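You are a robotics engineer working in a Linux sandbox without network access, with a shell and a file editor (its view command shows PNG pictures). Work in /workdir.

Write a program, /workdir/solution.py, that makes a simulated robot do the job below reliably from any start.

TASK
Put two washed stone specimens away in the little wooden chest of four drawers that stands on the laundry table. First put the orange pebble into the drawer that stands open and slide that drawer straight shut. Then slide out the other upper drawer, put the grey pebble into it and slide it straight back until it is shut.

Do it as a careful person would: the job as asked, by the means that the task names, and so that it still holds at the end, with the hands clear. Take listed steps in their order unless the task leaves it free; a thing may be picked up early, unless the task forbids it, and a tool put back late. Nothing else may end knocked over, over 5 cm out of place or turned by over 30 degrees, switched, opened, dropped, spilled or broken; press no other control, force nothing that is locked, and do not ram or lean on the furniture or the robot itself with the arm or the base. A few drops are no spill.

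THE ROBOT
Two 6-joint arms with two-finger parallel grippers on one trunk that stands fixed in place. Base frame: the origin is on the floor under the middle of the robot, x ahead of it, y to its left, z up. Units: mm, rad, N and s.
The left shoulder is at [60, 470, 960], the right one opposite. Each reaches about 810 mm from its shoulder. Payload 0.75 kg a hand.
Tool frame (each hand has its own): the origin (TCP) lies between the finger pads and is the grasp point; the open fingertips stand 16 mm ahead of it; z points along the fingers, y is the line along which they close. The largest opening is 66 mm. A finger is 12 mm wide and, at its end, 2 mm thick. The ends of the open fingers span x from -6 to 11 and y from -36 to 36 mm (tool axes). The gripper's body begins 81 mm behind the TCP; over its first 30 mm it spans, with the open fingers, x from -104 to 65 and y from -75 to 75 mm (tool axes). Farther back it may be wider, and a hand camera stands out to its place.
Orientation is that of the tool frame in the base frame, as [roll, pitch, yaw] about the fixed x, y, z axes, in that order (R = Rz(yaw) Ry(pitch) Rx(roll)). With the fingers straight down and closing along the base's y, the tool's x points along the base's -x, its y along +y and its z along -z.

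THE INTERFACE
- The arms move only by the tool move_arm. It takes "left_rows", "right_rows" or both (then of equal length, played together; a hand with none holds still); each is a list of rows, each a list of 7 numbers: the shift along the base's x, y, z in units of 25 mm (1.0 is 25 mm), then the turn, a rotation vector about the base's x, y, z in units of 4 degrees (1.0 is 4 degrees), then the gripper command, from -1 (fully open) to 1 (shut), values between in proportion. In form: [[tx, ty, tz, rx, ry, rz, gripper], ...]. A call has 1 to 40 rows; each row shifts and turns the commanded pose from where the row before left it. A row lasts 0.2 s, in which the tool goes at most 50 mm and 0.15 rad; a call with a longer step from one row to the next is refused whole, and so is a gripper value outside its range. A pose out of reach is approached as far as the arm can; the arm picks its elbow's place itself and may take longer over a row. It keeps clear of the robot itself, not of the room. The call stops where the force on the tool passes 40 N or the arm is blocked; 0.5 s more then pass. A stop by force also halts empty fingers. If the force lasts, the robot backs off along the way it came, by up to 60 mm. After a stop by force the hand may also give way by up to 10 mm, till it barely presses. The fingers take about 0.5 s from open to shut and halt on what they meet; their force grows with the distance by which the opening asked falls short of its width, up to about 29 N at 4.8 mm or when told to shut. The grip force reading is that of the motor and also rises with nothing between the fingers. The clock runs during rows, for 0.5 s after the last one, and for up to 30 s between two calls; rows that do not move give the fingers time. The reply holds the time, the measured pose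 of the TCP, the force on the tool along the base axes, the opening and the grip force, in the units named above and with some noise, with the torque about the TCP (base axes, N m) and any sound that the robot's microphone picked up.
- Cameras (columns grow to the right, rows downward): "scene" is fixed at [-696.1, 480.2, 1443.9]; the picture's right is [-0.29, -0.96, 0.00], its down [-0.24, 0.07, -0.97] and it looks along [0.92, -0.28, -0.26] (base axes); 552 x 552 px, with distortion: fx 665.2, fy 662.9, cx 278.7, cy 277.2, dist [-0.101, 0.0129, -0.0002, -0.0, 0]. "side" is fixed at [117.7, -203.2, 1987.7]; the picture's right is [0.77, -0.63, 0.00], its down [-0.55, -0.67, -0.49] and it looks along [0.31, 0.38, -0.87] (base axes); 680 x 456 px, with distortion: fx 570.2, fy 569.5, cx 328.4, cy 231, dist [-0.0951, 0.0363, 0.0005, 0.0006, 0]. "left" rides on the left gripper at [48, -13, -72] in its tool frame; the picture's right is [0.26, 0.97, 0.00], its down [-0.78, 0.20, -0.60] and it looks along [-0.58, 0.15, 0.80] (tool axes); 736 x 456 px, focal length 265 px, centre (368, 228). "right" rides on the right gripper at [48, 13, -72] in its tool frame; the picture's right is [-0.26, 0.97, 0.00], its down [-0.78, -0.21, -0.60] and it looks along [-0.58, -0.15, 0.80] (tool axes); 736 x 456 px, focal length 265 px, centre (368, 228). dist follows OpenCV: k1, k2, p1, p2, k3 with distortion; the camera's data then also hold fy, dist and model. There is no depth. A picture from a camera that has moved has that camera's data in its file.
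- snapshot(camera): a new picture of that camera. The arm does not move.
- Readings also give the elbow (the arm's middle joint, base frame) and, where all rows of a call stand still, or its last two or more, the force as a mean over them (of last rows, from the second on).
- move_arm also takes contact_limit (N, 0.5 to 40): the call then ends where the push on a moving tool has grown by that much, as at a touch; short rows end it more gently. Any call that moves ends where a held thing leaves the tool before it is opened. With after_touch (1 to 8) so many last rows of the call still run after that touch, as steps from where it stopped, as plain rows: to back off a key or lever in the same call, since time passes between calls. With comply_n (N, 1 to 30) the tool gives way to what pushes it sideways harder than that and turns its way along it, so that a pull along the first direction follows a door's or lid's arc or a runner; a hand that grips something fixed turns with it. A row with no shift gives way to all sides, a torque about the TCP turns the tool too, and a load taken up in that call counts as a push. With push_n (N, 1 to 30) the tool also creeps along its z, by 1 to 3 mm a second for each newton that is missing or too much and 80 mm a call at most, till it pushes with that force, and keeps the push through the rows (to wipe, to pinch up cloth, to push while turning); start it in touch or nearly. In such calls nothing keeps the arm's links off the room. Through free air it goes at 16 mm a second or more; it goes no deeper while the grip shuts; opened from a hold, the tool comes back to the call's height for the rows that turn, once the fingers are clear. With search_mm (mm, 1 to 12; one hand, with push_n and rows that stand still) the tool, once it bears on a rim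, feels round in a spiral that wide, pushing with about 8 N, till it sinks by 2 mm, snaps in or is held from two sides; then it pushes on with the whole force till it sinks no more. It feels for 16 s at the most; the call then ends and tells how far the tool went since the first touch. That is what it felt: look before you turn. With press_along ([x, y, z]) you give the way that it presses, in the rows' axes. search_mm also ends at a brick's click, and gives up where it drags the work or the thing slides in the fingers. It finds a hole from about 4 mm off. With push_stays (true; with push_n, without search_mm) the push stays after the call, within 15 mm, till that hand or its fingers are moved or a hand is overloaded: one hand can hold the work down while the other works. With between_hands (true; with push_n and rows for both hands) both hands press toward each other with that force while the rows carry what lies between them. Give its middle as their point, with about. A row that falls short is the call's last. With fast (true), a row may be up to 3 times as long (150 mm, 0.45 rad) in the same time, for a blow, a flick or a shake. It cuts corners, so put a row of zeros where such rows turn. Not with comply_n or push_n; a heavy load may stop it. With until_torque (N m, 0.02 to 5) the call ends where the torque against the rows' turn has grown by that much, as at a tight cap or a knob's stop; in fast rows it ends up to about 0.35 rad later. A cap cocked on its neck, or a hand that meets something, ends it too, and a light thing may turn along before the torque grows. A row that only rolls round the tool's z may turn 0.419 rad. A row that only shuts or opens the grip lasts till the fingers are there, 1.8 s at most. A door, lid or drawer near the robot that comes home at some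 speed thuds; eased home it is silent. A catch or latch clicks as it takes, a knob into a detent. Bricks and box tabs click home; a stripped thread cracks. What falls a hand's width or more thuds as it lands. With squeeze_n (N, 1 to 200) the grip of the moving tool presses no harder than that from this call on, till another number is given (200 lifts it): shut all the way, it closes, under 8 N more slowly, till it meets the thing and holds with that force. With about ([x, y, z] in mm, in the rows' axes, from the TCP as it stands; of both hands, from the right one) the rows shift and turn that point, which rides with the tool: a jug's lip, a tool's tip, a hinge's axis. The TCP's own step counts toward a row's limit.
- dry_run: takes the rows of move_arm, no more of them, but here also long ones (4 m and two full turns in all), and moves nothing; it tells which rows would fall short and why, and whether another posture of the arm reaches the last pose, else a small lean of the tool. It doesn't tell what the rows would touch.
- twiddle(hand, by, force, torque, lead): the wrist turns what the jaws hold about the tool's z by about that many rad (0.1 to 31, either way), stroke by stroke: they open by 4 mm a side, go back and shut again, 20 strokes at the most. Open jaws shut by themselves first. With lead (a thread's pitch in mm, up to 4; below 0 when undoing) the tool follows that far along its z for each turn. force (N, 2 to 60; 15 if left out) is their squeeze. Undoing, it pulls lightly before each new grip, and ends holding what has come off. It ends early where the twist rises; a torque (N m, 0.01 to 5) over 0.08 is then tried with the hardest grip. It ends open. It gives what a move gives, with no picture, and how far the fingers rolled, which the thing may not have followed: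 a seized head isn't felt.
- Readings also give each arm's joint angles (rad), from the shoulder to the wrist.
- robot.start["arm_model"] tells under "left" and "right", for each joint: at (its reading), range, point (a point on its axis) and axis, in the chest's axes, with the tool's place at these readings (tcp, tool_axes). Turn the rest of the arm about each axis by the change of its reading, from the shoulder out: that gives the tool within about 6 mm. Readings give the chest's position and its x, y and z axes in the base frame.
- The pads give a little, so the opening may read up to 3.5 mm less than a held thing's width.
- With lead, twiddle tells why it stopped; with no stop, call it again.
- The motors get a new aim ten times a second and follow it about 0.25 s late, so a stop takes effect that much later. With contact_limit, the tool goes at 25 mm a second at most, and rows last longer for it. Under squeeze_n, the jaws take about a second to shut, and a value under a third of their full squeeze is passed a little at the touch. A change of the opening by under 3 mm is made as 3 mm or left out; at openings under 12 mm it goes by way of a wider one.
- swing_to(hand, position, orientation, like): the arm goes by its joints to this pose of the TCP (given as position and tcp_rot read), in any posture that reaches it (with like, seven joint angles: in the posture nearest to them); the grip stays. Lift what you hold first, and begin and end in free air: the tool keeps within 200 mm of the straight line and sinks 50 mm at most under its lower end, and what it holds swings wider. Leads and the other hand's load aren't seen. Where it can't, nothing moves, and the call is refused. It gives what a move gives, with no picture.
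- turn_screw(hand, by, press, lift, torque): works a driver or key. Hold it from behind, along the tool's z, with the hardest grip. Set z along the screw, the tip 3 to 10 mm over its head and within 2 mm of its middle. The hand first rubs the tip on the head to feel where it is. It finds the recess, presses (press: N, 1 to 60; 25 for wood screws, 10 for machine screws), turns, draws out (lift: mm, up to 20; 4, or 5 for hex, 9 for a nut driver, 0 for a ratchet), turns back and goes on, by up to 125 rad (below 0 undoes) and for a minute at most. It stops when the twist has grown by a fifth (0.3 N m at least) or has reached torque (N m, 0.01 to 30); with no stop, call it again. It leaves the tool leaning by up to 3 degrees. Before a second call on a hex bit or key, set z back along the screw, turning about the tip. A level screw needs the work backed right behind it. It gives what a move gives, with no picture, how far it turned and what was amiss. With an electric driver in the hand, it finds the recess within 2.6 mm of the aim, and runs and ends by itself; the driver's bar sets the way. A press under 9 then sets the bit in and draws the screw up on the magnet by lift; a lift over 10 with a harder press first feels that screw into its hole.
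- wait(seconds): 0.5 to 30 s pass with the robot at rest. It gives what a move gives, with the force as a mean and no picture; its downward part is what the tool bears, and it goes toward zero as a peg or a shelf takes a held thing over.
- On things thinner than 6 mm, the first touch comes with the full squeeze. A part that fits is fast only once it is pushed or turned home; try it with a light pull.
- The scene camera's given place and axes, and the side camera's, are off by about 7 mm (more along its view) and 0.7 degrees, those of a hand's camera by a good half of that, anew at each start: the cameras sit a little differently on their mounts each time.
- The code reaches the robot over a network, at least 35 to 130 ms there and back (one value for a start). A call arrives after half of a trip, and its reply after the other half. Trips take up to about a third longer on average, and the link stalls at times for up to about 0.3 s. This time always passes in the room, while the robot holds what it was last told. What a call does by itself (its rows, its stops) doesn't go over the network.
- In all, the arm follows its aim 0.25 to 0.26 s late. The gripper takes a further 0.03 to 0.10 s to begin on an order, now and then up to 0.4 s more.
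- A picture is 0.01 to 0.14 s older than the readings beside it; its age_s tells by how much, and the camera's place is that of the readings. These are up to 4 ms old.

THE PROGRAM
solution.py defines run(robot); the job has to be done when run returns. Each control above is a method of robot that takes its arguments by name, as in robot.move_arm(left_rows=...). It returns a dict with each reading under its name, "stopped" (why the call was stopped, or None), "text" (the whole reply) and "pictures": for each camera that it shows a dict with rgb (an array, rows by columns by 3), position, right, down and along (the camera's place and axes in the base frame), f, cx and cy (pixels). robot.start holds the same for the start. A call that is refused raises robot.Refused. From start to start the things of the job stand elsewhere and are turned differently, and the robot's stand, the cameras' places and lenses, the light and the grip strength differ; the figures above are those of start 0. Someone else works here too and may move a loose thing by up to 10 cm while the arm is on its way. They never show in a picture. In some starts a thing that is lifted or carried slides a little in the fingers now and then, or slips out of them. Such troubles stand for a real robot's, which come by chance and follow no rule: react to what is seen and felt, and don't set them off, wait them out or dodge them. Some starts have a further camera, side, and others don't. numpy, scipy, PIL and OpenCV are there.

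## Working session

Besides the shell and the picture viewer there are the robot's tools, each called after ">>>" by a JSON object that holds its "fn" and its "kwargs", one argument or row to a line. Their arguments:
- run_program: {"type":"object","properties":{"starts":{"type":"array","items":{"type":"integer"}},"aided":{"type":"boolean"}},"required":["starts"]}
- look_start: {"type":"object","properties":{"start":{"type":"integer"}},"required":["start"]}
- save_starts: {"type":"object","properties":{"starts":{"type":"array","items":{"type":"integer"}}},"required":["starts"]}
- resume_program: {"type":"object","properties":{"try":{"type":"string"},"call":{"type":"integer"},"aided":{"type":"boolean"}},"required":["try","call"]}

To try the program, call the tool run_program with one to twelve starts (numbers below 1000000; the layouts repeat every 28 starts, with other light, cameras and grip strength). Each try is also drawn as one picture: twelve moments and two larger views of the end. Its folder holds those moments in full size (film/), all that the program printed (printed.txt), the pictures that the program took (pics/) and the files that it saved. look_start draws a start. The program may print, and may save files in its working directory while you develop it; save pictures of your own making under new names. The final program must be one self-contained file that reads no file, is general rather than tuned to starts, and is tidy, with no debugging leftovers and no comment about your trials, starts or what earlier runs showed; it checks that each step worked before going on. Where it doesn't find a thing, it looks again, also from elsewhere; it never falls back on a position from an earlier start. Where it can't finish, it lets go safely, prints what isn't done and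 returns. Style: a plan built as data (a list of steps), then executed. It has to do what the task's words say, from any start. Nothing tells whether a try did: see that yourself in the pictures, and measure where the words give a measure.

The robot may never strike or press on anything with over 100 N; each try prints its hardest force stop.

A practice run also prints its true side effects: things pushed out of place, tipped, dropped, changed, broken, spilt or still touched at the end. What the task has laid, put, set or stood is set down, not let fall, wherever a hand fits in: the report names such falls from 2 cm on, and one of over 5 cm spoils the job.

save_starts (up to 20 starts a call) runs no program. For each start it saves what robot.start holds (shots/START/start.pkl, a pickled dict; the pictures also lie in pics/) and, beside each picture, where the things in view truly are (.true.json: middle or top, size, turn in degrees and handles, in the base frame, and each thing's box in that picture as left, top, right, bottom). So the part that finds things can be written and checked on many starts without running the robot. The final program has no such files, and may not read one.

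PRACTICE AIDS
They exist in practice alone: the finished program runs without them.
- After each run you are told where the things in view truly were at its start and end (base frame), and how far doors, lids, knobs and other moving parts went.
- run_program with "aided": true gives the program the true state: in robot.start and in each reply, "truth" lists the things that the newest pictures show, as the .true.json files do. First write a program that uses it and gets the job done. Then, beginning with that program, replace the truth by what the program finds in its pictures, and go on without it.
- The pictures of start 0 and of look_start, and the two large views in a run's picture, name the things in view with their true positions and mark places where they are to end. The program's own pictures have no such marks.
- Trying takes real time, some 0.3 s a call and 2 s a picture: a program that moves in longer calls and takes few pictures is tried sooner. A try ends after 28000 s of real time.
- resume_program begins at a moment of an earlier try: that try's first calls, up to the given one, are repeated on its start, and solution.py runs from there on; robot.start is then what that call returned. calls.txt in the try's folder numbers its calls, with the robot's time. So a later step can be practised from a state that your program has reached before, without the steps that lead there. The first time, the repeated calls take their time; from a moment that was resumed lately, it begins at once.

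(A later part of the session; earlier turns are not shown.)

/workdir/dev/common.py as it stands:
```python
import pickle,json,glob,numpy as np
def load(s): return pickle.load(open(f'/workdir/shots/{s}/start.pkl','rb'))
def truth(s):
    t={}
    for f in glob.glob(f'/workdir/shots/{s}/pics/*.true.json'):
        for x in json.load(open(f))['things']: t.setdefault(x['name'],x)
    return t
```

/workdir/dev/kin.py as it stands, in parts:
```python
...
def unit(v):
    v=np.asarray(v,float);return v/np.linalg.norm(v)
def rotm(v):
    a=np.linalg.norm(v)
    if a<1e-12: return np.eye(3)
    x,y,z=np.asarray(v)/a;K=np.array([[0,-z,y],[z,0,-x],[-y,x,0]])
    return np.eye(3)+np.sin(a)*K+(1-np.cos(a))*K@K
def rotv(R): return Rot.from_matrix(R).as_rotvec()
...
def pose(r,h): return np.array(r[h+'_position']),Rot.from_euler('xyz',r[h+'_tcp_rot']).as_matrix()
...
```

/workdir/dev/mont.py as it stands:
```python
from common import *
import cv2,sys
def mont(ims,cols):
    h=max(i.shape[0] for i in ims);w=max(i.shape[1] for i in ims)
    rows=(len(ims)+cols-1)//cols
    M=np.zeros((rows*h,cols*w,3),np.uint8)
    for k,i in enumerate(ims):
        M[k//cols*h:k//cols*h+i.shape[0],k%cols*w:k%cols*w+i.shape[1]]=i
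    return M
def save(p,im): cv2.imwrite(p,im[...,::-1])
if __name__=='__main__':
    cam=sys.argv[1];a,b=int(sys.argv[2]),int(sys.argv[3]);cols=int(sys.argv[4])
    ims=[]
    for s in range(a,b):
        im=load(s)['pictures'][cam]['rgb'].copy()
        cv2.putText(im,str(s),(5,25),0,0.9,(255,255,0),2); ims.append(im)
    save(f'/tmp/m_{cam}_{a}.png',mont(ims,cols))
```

View /tmp/c.png

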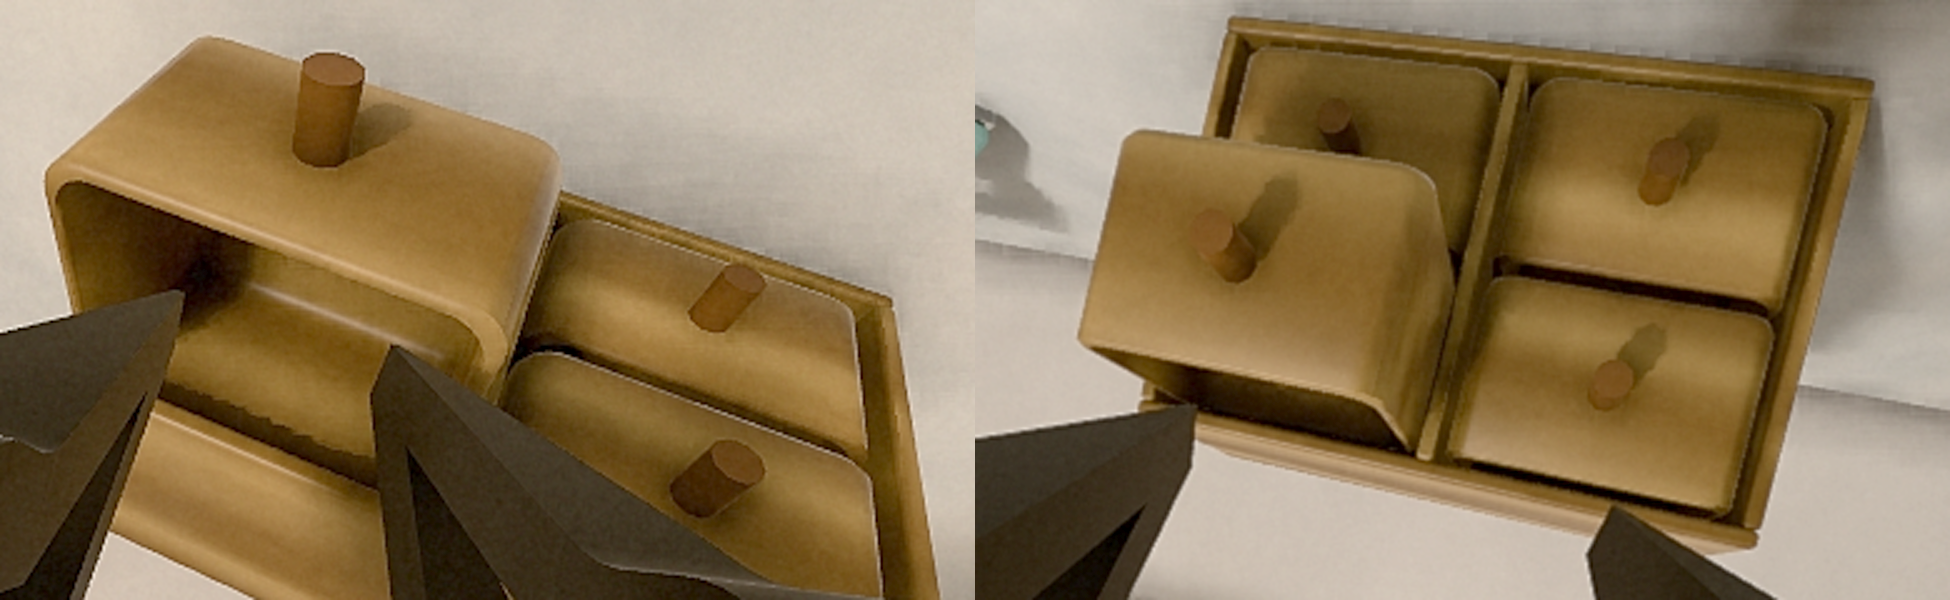

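```bash
cd /workdir; cat > dev/vis0.py <<'E'
import numpy as np, cv2
from kin import *
DIM=dict(w=110.,d=85.,h=150.,dy=53.5,dw=46.,z0=76.,z1=139.,x0=0.,r=8.,rb=7.,kr=6.,kl=18.,kz=111.,kz2=43.,kx=0.)
FING=dict(x0=0.,x1=8.7,far=.42,near=.3,toe=.07,t=1.2,out=.42)
class View:
    def __init__(s,pic):
        rgb=pic['rgb'];s.K=np.array([pic['f'],pic.get('fy',pic['f']),pic['cx']-.5,pic['cy']-.5])
        s.valid=np.ones(rgb.shape[:2],np.uint8)
        if 'dist' in pic:
            M=np.array([[s.K[0],0,s.K[2]],[0,s.K[1],s.K[3]],[0,0,1]])
            rgb=cv2.undistort(rgb,M,np.array(pic['dist'],float))
        s.rgb=rgb;s.p=np.array(pic['position'],float)
        s.R=Rot.from_matrix(np.c_[pic['right'],pic['down'],pic['along']]).as_matrix()
        f=cv2.GaussianBlur(rgb.astype(np.float32),(0,0),.7);s.f=f
        L=np.log(f+4);rg=L[...,0]-L[...,1];gb=L[...,1]-L[...,2];s.lum=L.mean(2)
        m=(s.lum>np.percentile(s.lum,65))&(np.abs(rg+gb)<.5)
        s.white=np.median(rg[m]),np.median(gb[m]),np.median(s.lum[m])
        s.rg=rg-s.white[0];s.gb=gb-s.white[1];s.lum=s.lum-s.white[2]
        s.wood=(np.clip((s.gb-.2)/.2,0,1)*np.clip((s.rg+.02)/.08,0,1)*np.clip((s.lum+2.6)/.3,0,1)).astype(np.float32)
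    def px(s,Pc):
        return Pc[:,:2]/np.maximum(Pc[:,2:],5)*s.K[:2]+s.K[2:]
def finger(side,w,F=FING,S=(0,44)):
    return np.array([[x,side*y,16-s] for s in S for x in(F['x0']-F['far']*s,F['x1']+F['near']*s) for y in(w/2+F['toe']*s,w/2+F['t']+F['out']*s)])
def finger_full(side,w):
    a=finger(side,w);b=[[x,side*(w/2+y),z] for x,z in((35,-35),(40,-45),(35,-56),(-27,-50),(-20,-64)) for y in(3,27)]
    return np.r_[a,b]
def mask_hand(v,w,mount,grow=7):
    p,R=mount;m=np.zeros_like(v.valid)
    for sd in(1,-1):
        u=v.px((finger_full(sd,w)-p)@R)
        cv2.fillConvexPoly(m,cv2.convexHull(np.clip(u,-5000,5000).astype(np.int32)),1)
    m=cv2.dilate(m,np.ones((2*grow+1,)*2,np.uint8));v.valid=1-m
def parts(opens,D=DIM):
    P=[('wood',np.array([[x,y,z] for x in(0,D['d']) for y in(-D['w'],D['w']) for z in(0,D['h'])]),-1)]
    a=np.linspace(0,np.pi/2,4);c=np.linspace(0,2*np.pi,14,endpoint=False)
    for i,sd in enumerate((1,-1)):
        pts=[]
        for z,ins in[(D['z1'],0)]+[(D['z0']+D['rb']*(1-np.sin(t)),D['rb']*(1-np.cos(t))) for t in a]:
            for e in(1,-1):
                pts+=[[D['x0']+D['r']-(D['r']-ins)*np.cos(t)-opens[i],sd*D['dy']+e*(D['dw']-D['r']+(D['r']-ins)*np.sin(t)),z] for t in a]
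                pts+=[[12,sd*D['dy']+e*(D['dw']-ins),z]]
        if opens[i]>12: P.append(('wood',np.array(pts),i))
        for z,o,k in((D['kz'],opens[i],i),(D['kz2'],0,-1)):
            P.append(('knob',np.array([[x-o,sd*D['dy']+D['kr']*np.cos(t),z+D['kr']*np.sin(t)] for x in(D['kx'],-D['kl']) for t in c]),k))
    return P
def inside(poly,u,m=0):
    e=np.roll(poly,-1,0)-poly;n=np.c_[e[:,1],-e[:,0]]/(np.linalg.norm(e,axis=1)[:,None]+1e-9)
    return ((u@n.T-(poly*n).sum(1))<m).all(1)
def contour(v,p,R,opens,D=DIM,step=5):
    """p,R camera pose in chest frame"""
    P=parts(opens,D);H=[]
    for k,V,d in P:
        u=v.px((V-p)@R);i=cv2.convexHull(u.astype(np.float32),returnPoints=False)[:,0];H.append((u[i],i))
    out=[]
    for a,(kind,V,d) in enumerate(P):
        u,i=H[a];e=np.roll(u,-1,0)-u;ln=np.linalg.norm(e,axis=1);cum=np.r_[0,np.cumsum(ln)]
        s=np.arange(.5,cum[-1],max(step if kind=='wood' else step*.5,cum[-1]/400));j=np.searchsorted(cum,s)-1;t=(s-cum[j])/ln[j]
        i0=i[j];i1=np.roll(i,-1)[j];za=np.maximum((V[i0]-p)@R[:,2],5);zb=np.maximum((V[i1]-p)@R[:,2],5);t=t*za/(t*za+(1-t)*zb)
        X=V[i0]+(V[i1]-V[i0])*t[:,None];U=v.px((X-p)@R);N=np.c_[e[j,1],-e[j,0]]/ln[j][:,None]
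        ok=(U>3).all(1)&(U<np.array(v.valid.shape[::-1])-4).all(1)&((X-p)@R[:,2]>10)
        ok[ok]=v.valid[U[ok,1].round().astype(int),U[ok,0].round().astype(int)]>0
        onwood=np.zeros(len(U),bool)
        for b,(k2,V2,d2) in enumerate(P):
            if b==a: continue
            if kind=='wood': ok&=~inside(H[b][0],U,2)
            elif k2=='wood':
                w=inside(H[b][0],U);onwood|=w
                if b>0 and d2!=d: ok&=~inside(H[b][0],U,3)
        if kind=='knob' and p[0]>V[:,0].max()-5: ok&=~onwood
        typ=np.where(onwood,1,0)
        out.append((X[ok],U[ok],N[ok],typ[ok],np.full(ok.sum(),a),i0[ok],i1[ok],t[ok],np.full(ok.sum(),d)))
    return [np.concatenate(c) for c in zip(*out)]
def profile(img,U,N,o):
    T=np.c_[-N[:,1],N[:,0]];acc=0
    for k in(-1.2,0,1.2):
        Q=(U[:,None]+N[:,None]*o[None,:,None]+k*T[:,None]).astype(np.float32)
        acc=acc+cv2.remap(img,Q[...,0],Q[...,1],cv2.INTER_LINEAR,borderMode=cv2.BORDER_REPLICATE)
    return acc/3
def measure(v,U,N,typ,L):
    o=np.arange(-L-4,L+4.1,.5);n=len(o);c=slice(8,n-8)
    def sh(A,k): return A[:,8+k:n-8+k]
    W=profile(v.wood,U,N,o);B=profile(np.ascontiguousarray(v.f[...,2]),U,N,o);G=profile(v.rg,U,N,o);ok=profile(v.valid.astype(np.float32),U,N,o)
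    g=(sh(B,2)-sh(B,-2))/(sh(B,6)+20)
    s0=g*np.maximum(sh(W,-7),sh(W,-4))*(1-sh(W,5))
    s1=(sh(G,-2)-sh(G,2))*2.5*(sh(G,-5)-sh(G,5)>.05)*sh(W,5)
    S=np.where(typ[:,None]==0,s0,s1)*(sh(ok,0)>.9)
    k=(S*(1-.4*np.abs(o[c])/L)).argmax(1);r=np.arange(len(U))
    E=np.where(typ[:,None]==0,sh(B,2)-sh(B,-2),sh(G,-2)-sh(G,2));m=E.shape[1]
    idx=np.clip(k[:,None]+np.arange(-3,4),0,m-1);e=E[r[:,None],idx];e=np.maximum(e-.6*e.max(1,keepdims=True),0)+1e-9
    return (o[c][idx]*e).sum(1)/e.sum(1),S[r,k]>.13
def shift_search(v,p,R,opens,rad):
    k=4;h,w=v.valid.shape;best=(-1e9,)
    A=cv2.resize((v.wood-.45)*v.valid,(w//k,h//k),interpolation=cv2.INTER_AREA);m=int(rad*v.K[0]/k)
    A=cv2.copyMakeBorder(A,m,m,m,m,cv2.BORDER_CONSTANT,value=0);M=np.zeros((h//k,w//k),np.float32)
    for kind,V,d in parts(opens):
        if kind=='wood': cv2.fillConvexPoly(M,cv2.convexHull(np.clip(v.px((V-p)@R)/k*16,-1e5,1e5).astype(np.int32)),1,shift=4)
    ring=cv2.dilate(M,np.ones((9,9),np.uint8))-M
    S=cv2.matchTemplate(A,M-ring,cv2.TM_CCORR);y,x=np.unravel_index(S.argmax(),S.shape)
    if M.sum()<5: return R
    cy,cx=np.argwhere(M>0).mean(0)*k
    a=unit([(cx-v.K[2])/v.K[0],(cy-v.K[3])/v.K[1],1]);b=unit([(cx+(x-m)*k-v.K[2])/v.K[0],(cy+(y-m)*k-v.K[3])/v.K[1],1])
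    return R@rotm(np.cross(b,a))
def fit(v,p0,R0,opens,sp=12,sr=.08,so=(.01,.01),D=DIM,Ls=(24,16,10,6,4,3,3),search=.17):
    p=p0.copy();R=shift_search(v,p0,R0,opens,search) if search else R0.copy();o=np.array(opens,float)
    Pi=1/np.r_[[sp]*3,[sr]*3,so]**2
    for L in Ls:
        X,U,N,typ,part,i0,i1,t,d=contour(v,p,R,o,D)
        if L>8: k=typ==0;X,U,N,typ,d=X[k],U[k],N[k],typ[k],d[k]
        if len(X)<10: return None
        off,good=measure(v,U,N,typ,L);tgt=((U+N*off[:,None])*N).sum(1);o0=o.copy()
        for it in range(3):
            Y=X.copy();Y[:,0]-=np.where(d>=0,(o-o0)[d],0)
            Pc=(Y-p)@R;res=tgt-(v.px(Pc)*N).sum(1)
            g=np.c_[N*v.K[:2],-(N*v.K[:2]*Pc[:,:2]).sum(1)/Pc[:,2]]/Pc[:,2:];gw=g@R.T
            J=np.c_[-gw,np.cross(gw,Y-p),-gw[:,:1]*(d[:,None]==[0,1])]
            c=max(.7,L/5);w=good/(1+(res/c)**2)**2/max(1.5,L/2)**2
            x=np.r_[p-p0,rotv(R@R0.T),o-opens];Hm=J.T@(J*w[:,None])
            dx=np.linalg.solve(Hm+np.diag(Pi),J.T@(w*res)-Pi*x)
            p=p+dx[:3];R=rotm(dx[3:6])@R;o=o+dx[6:]
    inl=good&(np.abs(res)<1.5)
    return dict(p=p,R=R,o=o,H=Hm,cov=np.linalg.inv(Hm+np.diag(Pi)),inl=inl,U=U,N=N,res=res,typ=typ,good=good,part=part,i0=i0,i1=i1,t=t,tgt=tgt,J=J)
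def draw(v,F,k=1):
    im=cv2.resize(v.rgb,None,fx=k,fy=k);m=cv2.resize(v.valid,None,fx=k,fy=k)==0;im[m]=im[m]*.7+[0,0,50]
    if F:
        for u,i,t in zip(F['U'],F['inl'],F['typ']): cv2.circle(im,tuple(((u+.5)*k-.5).round().astype(int)),1,((0,255,0) if t==0 else (0,255,255)) if i else (255,0,0),-1)
    return im
E
cat > dev/t1.py <<'E'
import pickle,time,sys
from vis0 import *
from mont import mont,save
np.set_printoptions(linewidth=200,suppress=True,precision=1)
def data(s,run='006'):
    st,L=pickle.load(open(f'runs/{run}_start{s}/log.pkl','rb'))
    T={x['name']:x for x in st['truth']};C=np.array(T['little chest upper left drawer']['handles'][0])+[10.5,-53,-111]
    h='left';mounts={}
    for hh in('left','right'):
        v=View(st['pictures'][hh]);p,R=pose(st,hh);mounts[hh]=(R.T@(v.p-p),R.T@v.R)
    for l in L:
        if l[0]=='move': h=l[1]
        elif l[1]=='walk':
            v=View(l[2]);mask_hand(v,l[3][h+'_grip_width'],mounts[h],12);yield h,v,l[3],C,mounts[h]
if __name__=='__main__':
    ims=[];OUT=[]
    for s in(29,8,21):
        for h,v,r,C,m in data(s):
            t=time.time();F=fit(v,v.p-C,v.R,(0,55))
            if F is None: print('none');continue
            Rt=F['R']@m[1].T;pt=F['p']+C-Rt@m[0];Rr=v.R@m[1].T;pr=v.p-Rr@m[0]
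            OUT.append((s,h,v,r,C,m,F))
            print(s,h[0],F['inl'].sum(),len(F['inl']),'dp',pt-pr,'dr',np.degrees(rotv(Rt@Rr.T)),'tool',np.degrees(rotv(Rr.T@Rt)),'sd',np.sqrt(np.diag(F['cov']))[:3],round(time.time()-t,2))
            ims.append(cv2.resize(draw(v,F),None,fx=.66,fy=.66,interpolation=cv2.INTER_AREA))
    save('/tmp/c.png',mont(ims[::4][:16],4));pickle.dump(OUT,open('/tmp/out.pkl','wb'))
E
python3 dev/t1.py
```

```text
29 l 65 85 dp [1.5 0.2 1.2] dr [1.2 0.4 0.2] tool [-0.7  0.8  0.7] sd [1.8 6.3 6. ] 0.05
29 l 45 73 dp [-12.3  -1.6   0.3] dr [-1.2 -1.  -2.2] tool [ 1.6 -1.4  1.8] sd [2.4 8.3 6. ] 0.04
29 l 22 46 dp [ 2.1 -4.9 -1.8] dr [-1.5  0.1 -1.5] tool [1.7 0.1 1.3] sd [8.1 9.9 7.6] 0.04
29 l 111 193 dp [7.2 2.2 4.2] dr [ 0.1  1.  -1.2] tool [1.  1.2 0.5] sd [1.2 2.3 1.7] 0.05
29 l 60 79 dp [-7.3  3.1  6. ] dr [ 1.2 -1.1  0.5] tool [-1.1 -1.2  0.6] sd [4.8 7.1 2.5] 0.04
none
none
29 l 29 39 dp [ 0.2 -1.5  0.7] dr [-0.9 -0.3 -0.2] tool [ 1.  -0.2 -0. ] sd [11.5 10.1 11.4] 0.04
29 l 95 140 dp [2.9 0.3 1.2] dr [ 1.4 -1.2  0.8] tool [-1.4 -0.9  1.2] sd [0.5 1.5 1.2] 0.05
none
none
29 l 65 115 dp [0.3 2.1 0.5] dr [-0.6  0.7 -0.2] tool [ 0.8  0.6 -0.1] sd [ 2.5  8.9 10.5] 0.04
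29 l 55 61 dp [ 0.1  0.8 -1.5] dr [ 1.1  0.7 -0. ] tool [-0.8  0.5  0.8] sd [ 8.1  8.5 10.3] 0.04
29 l 52 86 dp [ 0.2  4.4 -1.5] dr [1.7 0.9 0.2] tool [-0.9  1.1  1.3] sd [11.7  9.1 11.3] 0.04
29 l 139 168 dp [3.8 0.9 1. ] dr [ 1.3  1.5 -0.3] tool [-0.7  1.5  1.2] sd [1.9 2.8 4. ] 0.05
29 l 109 175 dp [ 0.7 -3.1 -0.5] dr [-0.  -0.2 -1.4] tool [ 0.7 -0.4  1.1] sd [1.7 1.6 1.2] 0.05
8 l 67 73 dp [-3.   2.7  0.3] dr [1.6 0.4 0.6] tool [-1.8 -0.1 -0. ] sd [2.5 5.9 4.7] 0.04
8 l 73 77 dp [-0.2  7.1  0.7] dr [1.7 0.1 0.5] tool [-1.7  0.5  0.2] sd [2.7 4.1 3. ] 0.04
8 l 197 261 dp [ 2.1  4.6 -0.4] dr [0.7 0.3 0.5] tool [-0.8  0.5  0.2] sd [0.6 1.3 0.8] 0.06
8 l 139 152 dp [-2.3  1.6 -0.5] dr [ 1.9 -0.2  1.3] tool [-2.2 -0.5 -0. ] sd [1.  1.9 1.5] 0.06
8 l 174 210 dp [ 1.5 -4.2  4. ] dr [ 0.7 -0.2  1.4] tool [-1.5 -0.5  0. ] sd [1.1 2.3 1.6] 0.06
8 l 135 171 dp [-0.  -3.2 -1.4] dr [ 0.3 -1.9  1.5] tool [-1.6 -1.8  0.1] sd [0.8 1.6 1.3] 0.05
8 l 128 144 dp [-0.8  2.9 -0.3] dr [ 1.3 -0.7  0.8] tool [-1.5 -0.5  0.4] sd [1.3 3.7 3.1] 0.04
8 l 70 73 dp [-2.1  2.1  1.8] dr [ 1.3 -1.2  1.6] tool [-1.6 -1.6 -0.8] sd [3.7 6.6 5.3] 0.04
8 l 88 116 dp [-2.   2.2 -2.9] dr [ 1.5 -0.3  1.1] tool [-1.8  0.1  0.3] sd [2.9 2.2 3. ] 0.05
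8 l 47 49 dp [-8.3  2.7 -0.4] dr [ 0.7 -1.9  0.4] tool [-0.7 -1.9  0.5] sd [2.1 8.9 4.8] 0.04
8 l 51 63 dp [-12.9   2.4  -0.1] dr [ 1.  -2.7  1.9] tool [-2.5 -2.2 -1. ] sd [1.9 4.9 3. ] 0.04
8 l 117 128 dp [-1.9  2.   5.2] dr [2.5 0.4 1.6] tool [-2.4  1.1 -1.4] sd [1.3 2.6 1.7] 0.05
8 l 63 73 dp [-3.4  3.9 -2.4] dr [ 1.6  1.1 -0.3] tool [-1.4  1.2  0.6] sd [3.3 5.1 7.1] 0.04
8 l 100 101 dp [-0.6  1.3  2.3] dr [ 2.4 -0.5  1.2] tool [-2.3 -1.  -1. ] sd [1.8 4.5 3.1] 0.04
8 l 8 16 dp [0.1 4.  0.7] dr [ 1.5 -0.2  0.9] tool [-1.7 -0.6  0.1] sd [11.8 11.2 11.4] 0.04
8 l 23 27 dp [-2.9  3.   2.9] dr [2.6 0.1 0.9] tool [-2.7 -0.4 -0.3] sd [7.6 8.4 8.5] 0.05
8 r 151 161 dp [-8.4  7.   7.2] dr [-2.9 -4.8  4.9] tool [-2.  -1.6 -7. ] sd [1.8 2.2 2.6] 0.05
8 r 139 170 dp [-3.6  0.2  9.8] dr [-3.5 -4.1  1.2] tool [ 1.8 -3.3 -4.1] sd [1.  1.  1.1] 0.05
8 r 74 102 dp [ 0.9 -5.6  7. ] dr [-2.8 -3.1  2.5] tool [ 3.4 -2.2 -2.7] sd [1.4 3.1 3.1] 0.04
8 r 86 92 dp [ 2.3 -2.1  7.1] dr [-2.3 -4.   3. ] tool [ 2.4 -3.6 -3.4] sd [1.6 2.3 2.4] 0.04
8 r 85 141 dp [-4.1  2.6 16.3] dr [-4.6 -2.   1.4] tool [ 1.5  0.3 -5. ] sd [2.4 2.  2.4] 0.05
8 r 121 137 dp [-7.9  4.5 16.7] dr [-2.5 -4.3  2.5] tool [-0.9 -4.2 -3.5] sd [1.  1.8 1.6] 0.05
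none
8 r 44 72 dp [ 0.1 -4.6 10.6] dr [-3.6 -2.9  1.5] tool [ 2.7 -2.9 -2.8] sd [6.4 6.4 8.3] 0.04
8 r 54 71 dp [ 1.5 -1.   6.2] dr [-3.5 -2.9  2. ] tool [ 3.5 -2.  -2.8] sd [5.2 7.8 9. ] 0.04
8 r 89 108 dp [-3.8 -0.9  6.1] dr [-3.2 -4.6  1.9] tool [ 1.  -4.1 -4.2] sd [1.9 2.2 2.1] 0.04
21 l 61 101 dp [-1.1 -7.5  1.8] dr [ 2.8 -1.1 -0.5] tool [-1.3 -1.3  2.4] sd [5.6 3.  4. ] 0.04
none
none
21 l 120 157 dp [-4.1 -6.4  5.1] dr [ 2.4 -1.9 -2.5] tool [ 0.7 -0.4  3.8] sd [1.7 3.2 3.5] 0.04
21 l 61 90 dp [-5.6 -4.6  7.1] dr [ 2.8 -1.1 -2. ] tool [-0.5 -0.5  3.5] sd [9.  6.4 7.9] 0.04
21 l 36 42 dp [-1.1 -3.7  3.2] dr [ 1.1 -1.  -2.9] tool [-0.2 -1.   3.1] sd [5.1 6.4 8.7] 0.03
21 l 157 230 dp [-3.5 -1.4  4.3] dr [ 1.6 -2.4 -2.3] tool [ 1.1 -0.3  3.5] sd [0.8 1.7 1.1] 0.05
21 l 137 171 dp [ 0.1 -3.5  4.9] dr [ 2.1 -0.8 -2.3] tool [-0.1 -0.8  3.1] sd [1.2 2.3 1.7] 0.04
21 l 142 185 dp [-1.7 -1.   3.6] dr [ 1.5 -1.8 -2.8] tool [ 0.6 -0.9  3.5] sd [1.  1.8 1.6] 0.04
21 l 104 174 dp [-3.1 -5.3  0.7] dr [ 2.  -3.  -2.2] tool [ 0.7 -1.1  4. ] sd [0.7 1.6 1.3] 0.04
21 l 154 201 dp [-3.9 -2.9  1.7] dr [ 1.8 -2.5 -3.1] tool [ 1.8 -0.8  3.9] sd [0.8 2.  1.6] 0.05
21 l 36 65 dp [-15.4  -7.7   8.7] dr [-1.  -2.3 -5.7] tool [ 3.3 -1.9  4.9] sd [ 8.4 11.9 11.1] 0.03
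21 l 45 52 dp [-5.6  1.4  6.1] dr [ 1.1 -2.7 -2.9] tool [ 1.2 -0.   4. ] sd [3.5 4.7 6.7] 0.05
21 l 86 139 dp [-7.  -6.3  5.8] dr [ 2.5 -2.2 -2.1] tool [-0.6 -0.6  3.8] sd [3.3 3.2 4.2] 0.05
21 l 46 83 dp [0.2 9.1 5.9] dr [ 2.6  0.  -2.1] tool [-1.4  1.   2.8] sd [4.3 6.5 5.3] 0.04
21 l 110 156 dp [-1.5 -3.4  3.4] dr [ 2.3 -1.1 -2.2] tool [-1.1 -0.1  3.2] sd [1.5 2.6 1.5] 0.04
21 r 104 167 dp [3.2 5.3 5.3] dr [-0.5 -2.   1. ] tool [-0.7 -1.7 -1.4] sd [1.6 2.2 1.4] 0.09
21 r 120 173 dp [0.6 5.1 6. ] dr [-1.2 -2.5  1.3] tool [-0.6 -1.8 -2.4] sd [1.2 1.1 1.5] 0.04
none
21 r 95 154 dp [-0.7  8.5  6.6] dr [-0.3 -3.   2.6] tool [-1.9 -2.7 -2.1] sd [0.7 1.7 1.1] 0.05
21 r 122 139 dp [-4.1 10.2 11.9] dr [ 0.1 -1.7  2.6] tool [-2.2 -1.5 -1.6] sd [1.8 3.9 4.9] 0.08
21 r 17 58 dp [ 3.8 -1.1  8.6] dr [-1.5 -4.   0.1] tool [ 1.  -3.5 -2.1] sd [11.9 11.9 11.3] 0.04
21 r 118 134 dp [-3.3 10.9  7.4] dr [-0.5 -1.7  2.5] tool [-1.8 -1.  -2.3] sd [1.2 1.6 1.8] 0.04
21 r 56 66 dp [-9.1  4.6  8.8] dr [-0.6 -2.9  1.9] tool [-0.5 -2.6 -2.3] sd [2.1 7.  8.3] 0.03
21 r 157 201 dp [-0.4  7.9  3.9] dr [-1.1 -2.4  1.2] tool [-0.2 -1.6 -2.4] sd [1.2 1.  1.1] 0.05
21 r 129 158 dp [-3.5 10.3  3.6] dr [-1.1 -2.   2. ] tool [-0.7 -0.9 -2.8] sd [1.3 1.2 2. ] 0.04
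```

View /tmp/c.png

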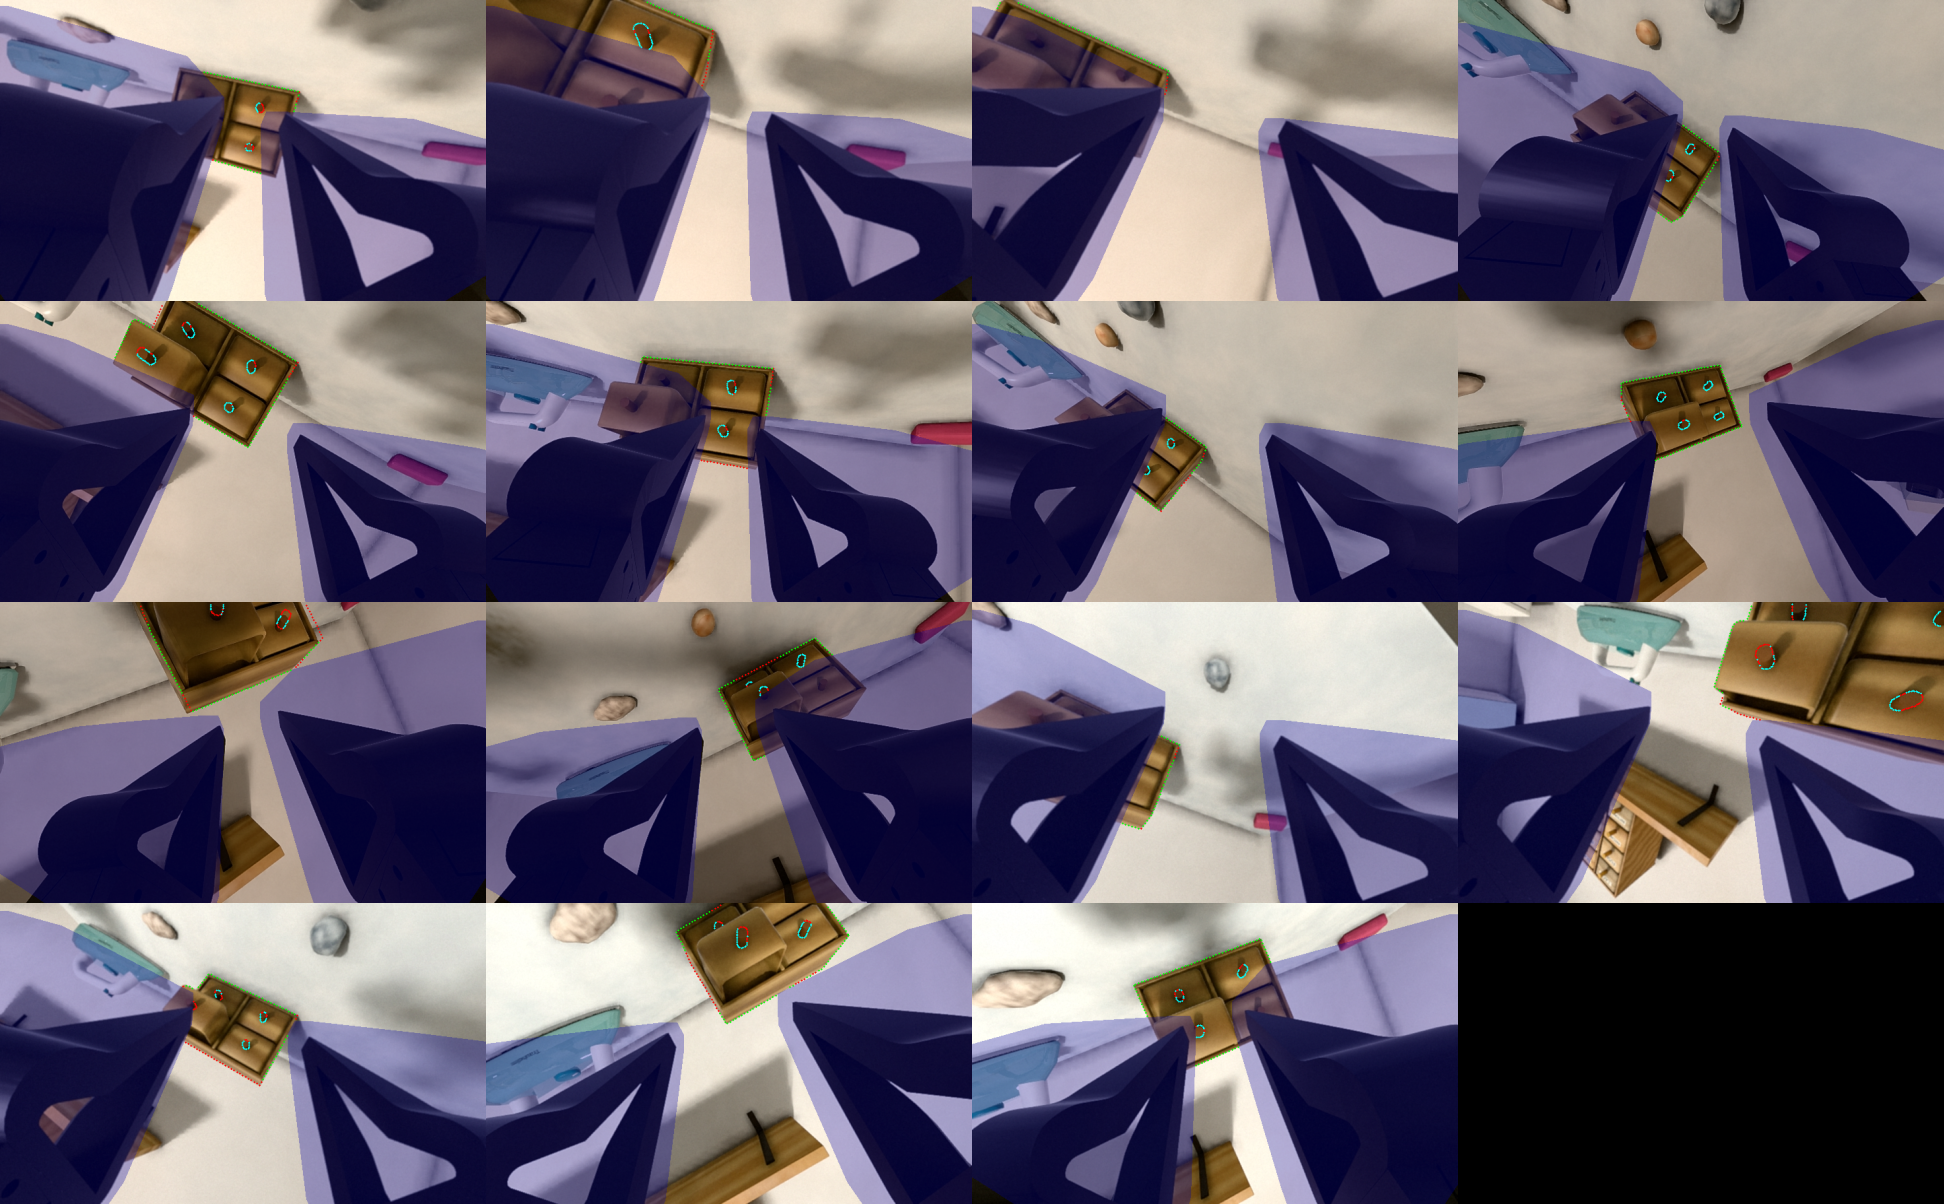

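```bash
cd /workdir; cat > dev/t2.py <<'E'
import pickle,time,sys
from vis0 import *
from common import *
from mont import mont,save
from scipy.optimize import least_squares
np.set_printoptions(linewidth=200,suppress=True,precision=2)
groups={}
for s in range(0,40,2):
    d=load(s)
    for h in('left','right'): groups[(s,h)]=[(View(d['pictures'][h]),d[h+'_grip_width'])];p,R=pose(d,h);v=groups[(s,h)][0][0];v.m=(R.T@(v.p-p),R.T@v.R)
for s in(29,8,21):
    st,L=pickle.load(open(f'runs/006_start{s}/log.pkl','rb'));h='left'
    for hh in('left','right'):
        v=View(st['pictures'][hh]);p,R=pose(st,hh);v.m=(R.T@(v.p-p),R.T@v.R);groups[(100+s,hh)]=[(v,st[hh+'_grip_width'])]
    for l in L:
        if l[0]=='move': h=l[1]
        elif l[1]=='walk' and len(groups[(100+s,h)])<8: groups[(100+s,h)].append((View(l[2]),l[3][h+'_grip_width']))
st,L=pickle.load(open('runs/004_start0/log.pkl','rb'))
for (t,r,l),w in zip(L[1:6],(50,33.1,16.9,0,65.9)):
    if w>5: groups[(0,'left')].append((View(r['pictures']['left']),w))
keys=list(FING);F=dict(FING);X={g:np.zeros(6) for g in groups}
def cam(g,x): m=groups[g][0][0].m;return m[0]+x[:3],rotm(x[3:]/100)@m[1]
def samples(v,w,p,R):
    out=[]
    for sd in(1,-1):
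        V=finger(sd,w,F,(0,40));u=v.px((V-p)@R);i=cv2.convexHull(u.astype(np.float32),returnPoints=False)[:,0]
        for a,b in zip(i,np.roll(i,-1)):
            if a>=4 and b>=4: continue
            e=u[b]-u[a];ln=np.linalg.norm(e)
            if ln<6: continue
            for t in np.linspace(0,1,int(ln/6)+3)[1:-1]: out.append((sd,a,b,t,e[1]/ln,-e[0]/ln))
    return np.array(out)
def pts(S,w,F):
    V={sd:finger(sd,w,F,(0,40)) for sd in(1,-1)};V=np.array([V[1],V[-1]]);k=(S[:,0]<0).astype(int)
    A=V[k,S[:,1].astype(int)];B=V[k,S[:,2].astype(int)];return A+(B-A)*S[:,3:4]
for L in(30,20,12,8,5,3,3):
    obs={}
    for g,VS in groups.items():
        obs[g]=[];p,R=cam(g,X[g])
        for v,w in VS:
            S=samples(v,w,p,R);U=v.px((pts(S,w,F)-p)@R);N=S[:,4:]
            o=np.arange(-L-3,L+3.1,.5);B=profile(np.ascontiguousarray(v.f[...,1]),U,N,o);e=B[:,8:-4]-B[:,4:-8];sc=e/(B[:,:-12]+15);k=sc.argmax(1);r=np.arange(len(U))
            idx=np.clip(k[:,None]+np.arange(-3,4),0,e.shape[1]-1);ee=e[r[:,None],idx];ee=np.maximum(ee-.6*ee.max(1,keepdims=True),0)+1e-9
            off=(o[6:-6][idx]*ee).sum(1)/ee.sum(1);ok=(sc[r,k]>.5)&(U[:,1]<450)&(U[:,0]>5)&(U[:,0]<730)
            obs[g].append((v,w,S[ok],((U+N*off[:,None])*N).sum(1)[ok]))
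    def res(g,x,F):
        p,R=cam(g,x);return np.concatenate([(v.px((pts(S,w,F)-p)@R)*S[:,4:]).sum(1)-t for v,w,S,t in obs[g]])
    for it in range(3):
        n=len(keys);H=np.eye(n+6*len(groups))*1e-6;b=np.zeros(len(H));allr=[]
        for i,g in enumerate(groups):
            r=res(g,X[g],F);J=np.array([(res(g,X[g],{**F,k:F[k]+1e-4})-r)/1e-4 for k in keys]+[(res(g,X[g]+np.eye(6)[k]*1e-4,F)-r)/1e-4 for k in range(6)]).T
            w=1/(1+(r/max(.5,L/6))**2)**2/max(1,L/3)**2;ix=np.r_[:n,n+6*i:n+6*i+6];H[np.ix_(ix,ix)]+=J.T@(J*w[:,None]);b[ix]-=J.T@(w*r)
            pi=1/np.array([3,3,3,.5,.5,.5])**2;H[ix[n:],ix[n:]]+=pi;b[ix[n:]]-=pi*X[g];allr+=list(r)
        H[range(n),range(n)]+=1/np.array([2,2,.1,.1,.05,1,.1])**2*(10 if L>10 else .1)
        d=np.linalg.solve(H,b)
        for k,dd in zip(keys,d): F[k]+=dd
        for i,g in enumerate(groups): X[g]+=d[n+6*i:n+6*i+6]
    print(L,{k:round(float(x),3) for k,x in F.items()},np.percentile(np.abs(allr),[50,80,95]))
A=np.array(list(X.values()));print(A.mean(0),A.std(0),np.abs(A).max(0))
for g in groups:
    if g[0]>99 or g==(0,'left'): print(g,X[g],groups[g][0][0].m[0])
pickle.dump((F,{g:cam(g,X[g]) for g in groups}),open('dev/mounts.pkl','wb'))
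ims=[]
for g,k in(((0,'left'),2),((0,'left'),3),((129,'left'),1),((108,'right'),2)):
    v,w=groups[g][k];p,R=cam(g,X[g]);im=(255*(v.rgb/255.)**.6).astype(np.uint8)
    for sd in(1,-1):
        u=v.px((finger(sd,w,F,(0,40))-p)@R)
        for a in range(8):
            for b in range(a):
                if bin(a^b).count('1')==1: cv2.line(im,tuple(u[a].round().astype(int)),tuple(u[b].round().astype(int)),(0,255,0))
    ims.append(im)
save('/tmp/c.png',mont(ims,2))
E
python3 dev/t2.py
```

```text
30 {'x0': -1.203, 'x1': 8.925, 'far': 0.388, 'near': 0.208, 'toe': 0.108, 't': 1.321, 'out': 0.422} [ 1.09  5.14 12.64]
20 {'x0': -1.387, 'x1': 8.501, 'far': 0.371, 'near': 0.199, 'toe': 0.103, 't': 1.608, 'out': 0.445} [0.28 0.79 8.39]
12 {'x0': -1.502, 'x1': 8.237, 'far': 0.359, 'near': 0.201, 'toe': 0.098, 't': 2.004, 'out': 0.437} [0.16 0.38 5.87]
8 {'x0': -1.549, 'x1': 8.208, 'far': 0.359, 'near': 0.2, 'toe': 0.098, 't': 1.89, 'out': 0.439} [0.13 0.28 4.14]
5 {'x0': -1.543, 'x1': 8.071, 'far': 0.361, 'near': 0.204, 'toe': 0.099, 't': 2.306, 'out': 0.429} [0.1  0.22 0.72]
3 {'x0': -1.551, 'x1': 8.156, 'far': 0.361, 'near': 0.201, 'toe': 0.099, 't': 2.001, 'out': 0.437} [0.09 0.2  0.49]
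3 {'x0': -1.549, 'x1': 8.128, 'far': 0.361, 'near': 0.202, 'toe': 0.099, 't': 2.113, 'out': 0.434} [0.09 0.2  0.49]
[ 0.   -0.39 -0.54 -0.03 -0.01  0.05] [2.85 2.37 3.17 0.23 0.26 0.28] [7.03 6.06 6.53 0.54 0.59 0.63]
(0, 'left') [ 2.   -2.05 -4.86 -0.05 -0.4   0.  ] [ 49.48 -12.68 -71.83]
(129, 'left') [-7.03 -3.29  3.94 -0.54 -0.1   0.2 ] [ 47.2  -12.07 -72.06]
(129, 'right') [ 0.82  1.6   0.42 -0.5  -0.33  0.29] [ 47.81  12.76 -72.45]
(108, 'left') [ 3.79 -2.23 -3.59 -0.52  0.07  0.39] [ 49.13 -13.01 -72.08]
(108, 'right') [ 1.68 -4.18 -0.92  0.34  0.3   0.49] [ 48.62  12.79 -72.54]
(121, 'left') [ 2.07 -4.3   2.47  0.15 -0.56 -0.31] [ 47.27 -12.81 -72.3 ]
(121, 'right') [-1.5  -1.52  5.3   0.19 -0.19 -0.04] [ 47.75  12.55 -72.45]
```

View /tmp/c.png

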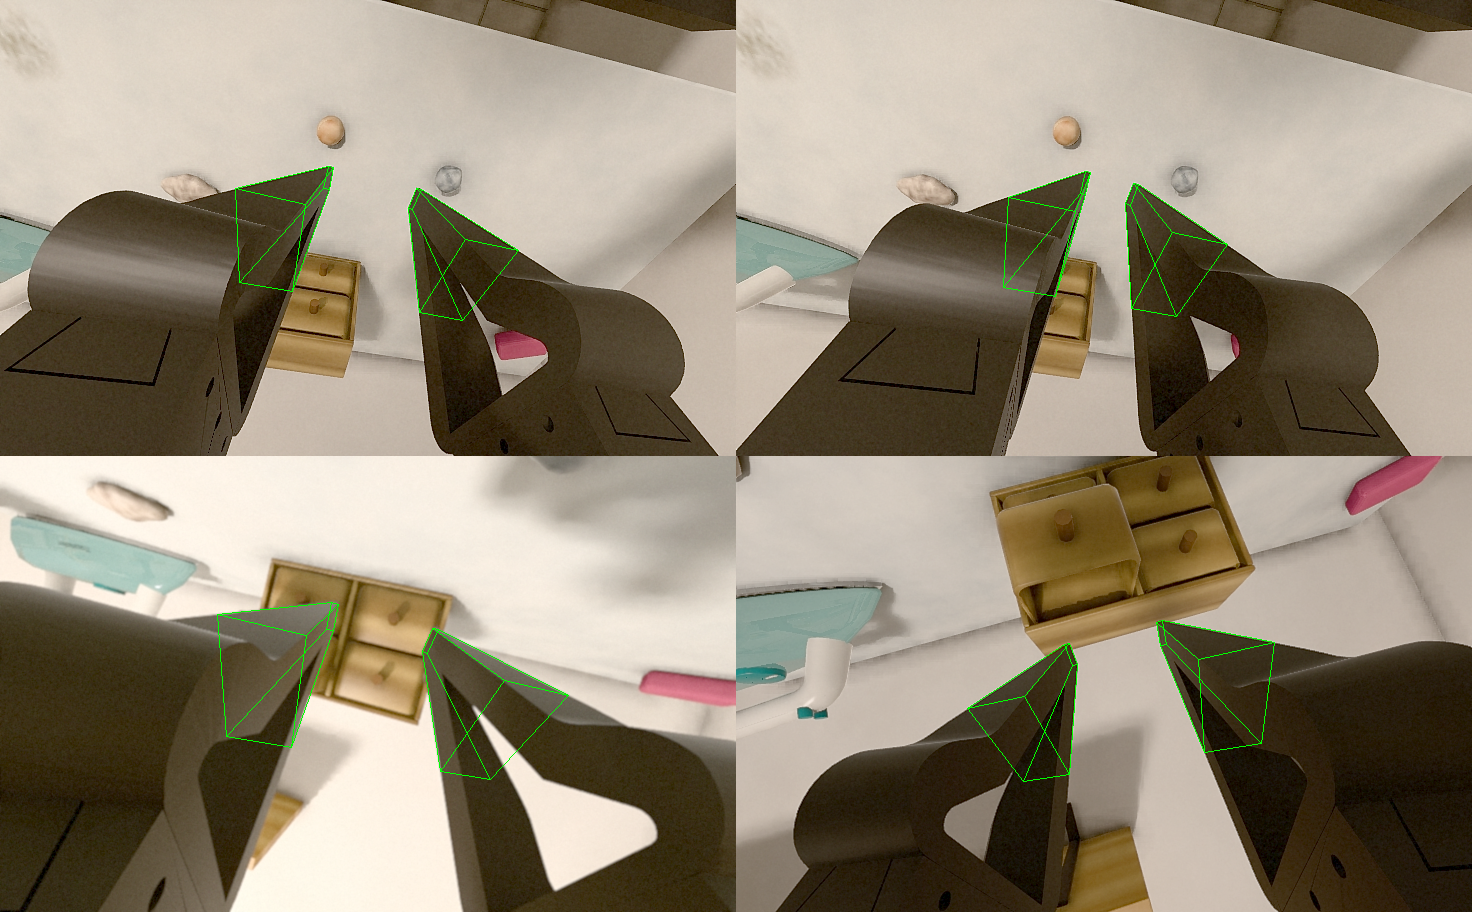

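```bash
cd /workdir; cat > dev/t3.py <<'E'
import pickle
from vis0 import *
from mont import mont,save
np.set_printoptions(linewidth=200,suppress=True,precision=2)
_,M=pickle.load(open('dev/mounts.pkl','rb'))
st,L=pickle.load(open('runs/006_start29/log.pkl','rb'))
S=[l for l in L if l[0]=='snap' and l[1][0]=='t']
d=pickle.load(open('runs/006_start29/log.pkl','rb'))
VS=[]
for l in S:
    v=View(l[2]);p,R=pose(l[3],'left');VS.append((v,R.T@(v.p-p),R.T@v.R))
F=dict(x0=-1.55,x1=8.13,far=.36,near=.3,faro=.36,nearo=.25,toe=.1,t=2.,out=.434,outf=.434,tx=0.)
free=['far','near','faro','nearo','out','outf','tx','toe']
def fin(sd,F,S=(0,40)):
    w=65.9
    return np.array([[x,sd*y,16-s] for s in S for x,y in((F['x0']-F['far']*s-F['tx'],w/2+F['toe']*s),(F['x0']-F['faro']*s-F['tx'],w/2+F['t']+F['outf']*s),(F['x1']+F['near']*s,w/2+F['toe']*s),(F['x1']+F['nearo']*s,w/2+F['t']+F['out']*s))])
X=np.zeros((len(VS),6))
def cam(i,x):
    Q=rotm(x[3:]/100);return Q@VS[i][1]+x[:3],Q@VS[i][2]
def pts(S,F):
    V=np.array([fin(1,F),fin(-1,F)]);k=(S[:,0]<0).astype(int);A=V[k,S[:,1].astype(int)];B=V[k,S[:,2].astype(int)];return A+(B-A)*S[:,3:4]
for L in(14,12,10,8,6,5,4,3,3,2,2):
    obs=[]
    for i,(v,_,_) in enumerate(VS):
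        p,R=cam(i,X[i]);out=[]
        for sd in(1,-1):
            u=v.px((fin(sd,F)-p)@R);j=cv2.convexHull(u.astype(np.float32),returnPoints=False)[:,0]
            u2=cv2.convexHull(v.px((finger_full(-sd,66)-p)@R).astype(np.float32))[:,0]
            for a,b in zip(j,np.roll(j,-1)):
                e=u[b]-u[a];ln=np.linalg.norm(e)
                if(a>=4 and b>=4) or ln<3: continue
                for t in np.linspace(0,1,int(ln/3)+3)[1:-1]:
                    if not inside(u2,(u[a]+e*t)[None],2)[0]: out.append((sd,a,b,t,e[1]/ln,-e[0]/ln))
        S=np.array(out);U=v.px((pts(S,F)-p)@R);N=S[:,4:]
        o=np.arange(-L-3,L+3.1,.5);B=profile(np.ascontiguousarray(v.f[...,1]),U,N,o);e=B[:,8:-4]-B[:,4:-8];sc=e;k=sc.argmax(1);r=np.arange(len(U))
        idx=np.clip(k[:,None]+np.arange(-3,4),0,e.shape[1]-1);ee=e[r[:,None],idx];ee=np.maximum(ee-.6*ee.max(1,keepdims=True),0)+1e-9
        off=(o[6:-6][idx]*ee).sum(1)/ee.sum(1);ok=sc[r,k]>40
        obs.append((S[ok],((U+N*off[:,None])*N).sum(1)[ok]))
    def res(i,x,F):
        p,R=cam(i,x);S,t=obs[i];return (VS[i][0].px((pts(S,F)-p)@R)*S[:,4:]).sum(1)-t
    for it in range(3):
        n=len(free);H=np.eye(n+6*len(VS))*1e-6;b=np.zeros(len(H));allr=[]
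        for i in range(len(VS)):
            r=res(i,X[i],F);J=np.array([(res(i,X[i],{**F,k:F[k]+1e-4})-r)/1e-4 for k in free]+[(res(i,X[i]+np.eye(6)[k]*1e-4,F)-r)/1e-4 for k in range(6)]).T
            w=1/(1+(r/max(.5,L/4))**2)**2/max(.5,L/3)**2;ix=np.r_[:n,n+6*i:n+6*i+6];H[np.ix_(ix,ix)]+=J.T@(J*w[:,None]);b[ix]-=J.T@(w*r)
            pi=1/np.array([6,6,6,6,6,6])**2;H[ix[n:],ix[n:]]+=pi;b[ix[n:]]-=pi*X[i];allr+=list(r)
        H[range(n),range(n)]+=(1e5 if L>6 else 100);H[0,0]+=1e7
        dd=np.linalg.solve(H,b)
        for k,e in zip(free,dd): F[k]+=e
        X+=dd[n:].reshape(-1,6)
print({k:round(float(x),3) for k,x in F.items()},np.percentile(np.abs(allr),[50,80,95]));print(X[::2])
E
python3 dev/t3.py
```

```text
{'x0': -1.55, 'x1': 8.13, 'far': 0.36, 'near': 0.186, 'faro': 0.376, 'nearo': 0.216, 'toe': 0.11, 't': 2.0, 'out': 0.445, 'outf': 0.467, 'tx': -0.531} [0.05 0.1  0.2 ]
[[ 1.46  2.94 -1.85  3.64 -2.37  0.6 ]
 [ 5.63  1.16 -1.23  2.67 -5.53 -5.08]
 [ 3.37 -3.19 -2.02 -0.61 -5.13 -4.18]
 [ 1.36 -4.62 -0.45 -3.33 -2.35 -3.65]
 [-4.61 -3.09 -2.14 -4.09 -0.39 -5.54]
 [-4.18 -2.07 -2.04 -5.57 -0.19 -7.42]
 [-0.92 -3.44 -2.05 -2.74  0.36  0.96]]
```

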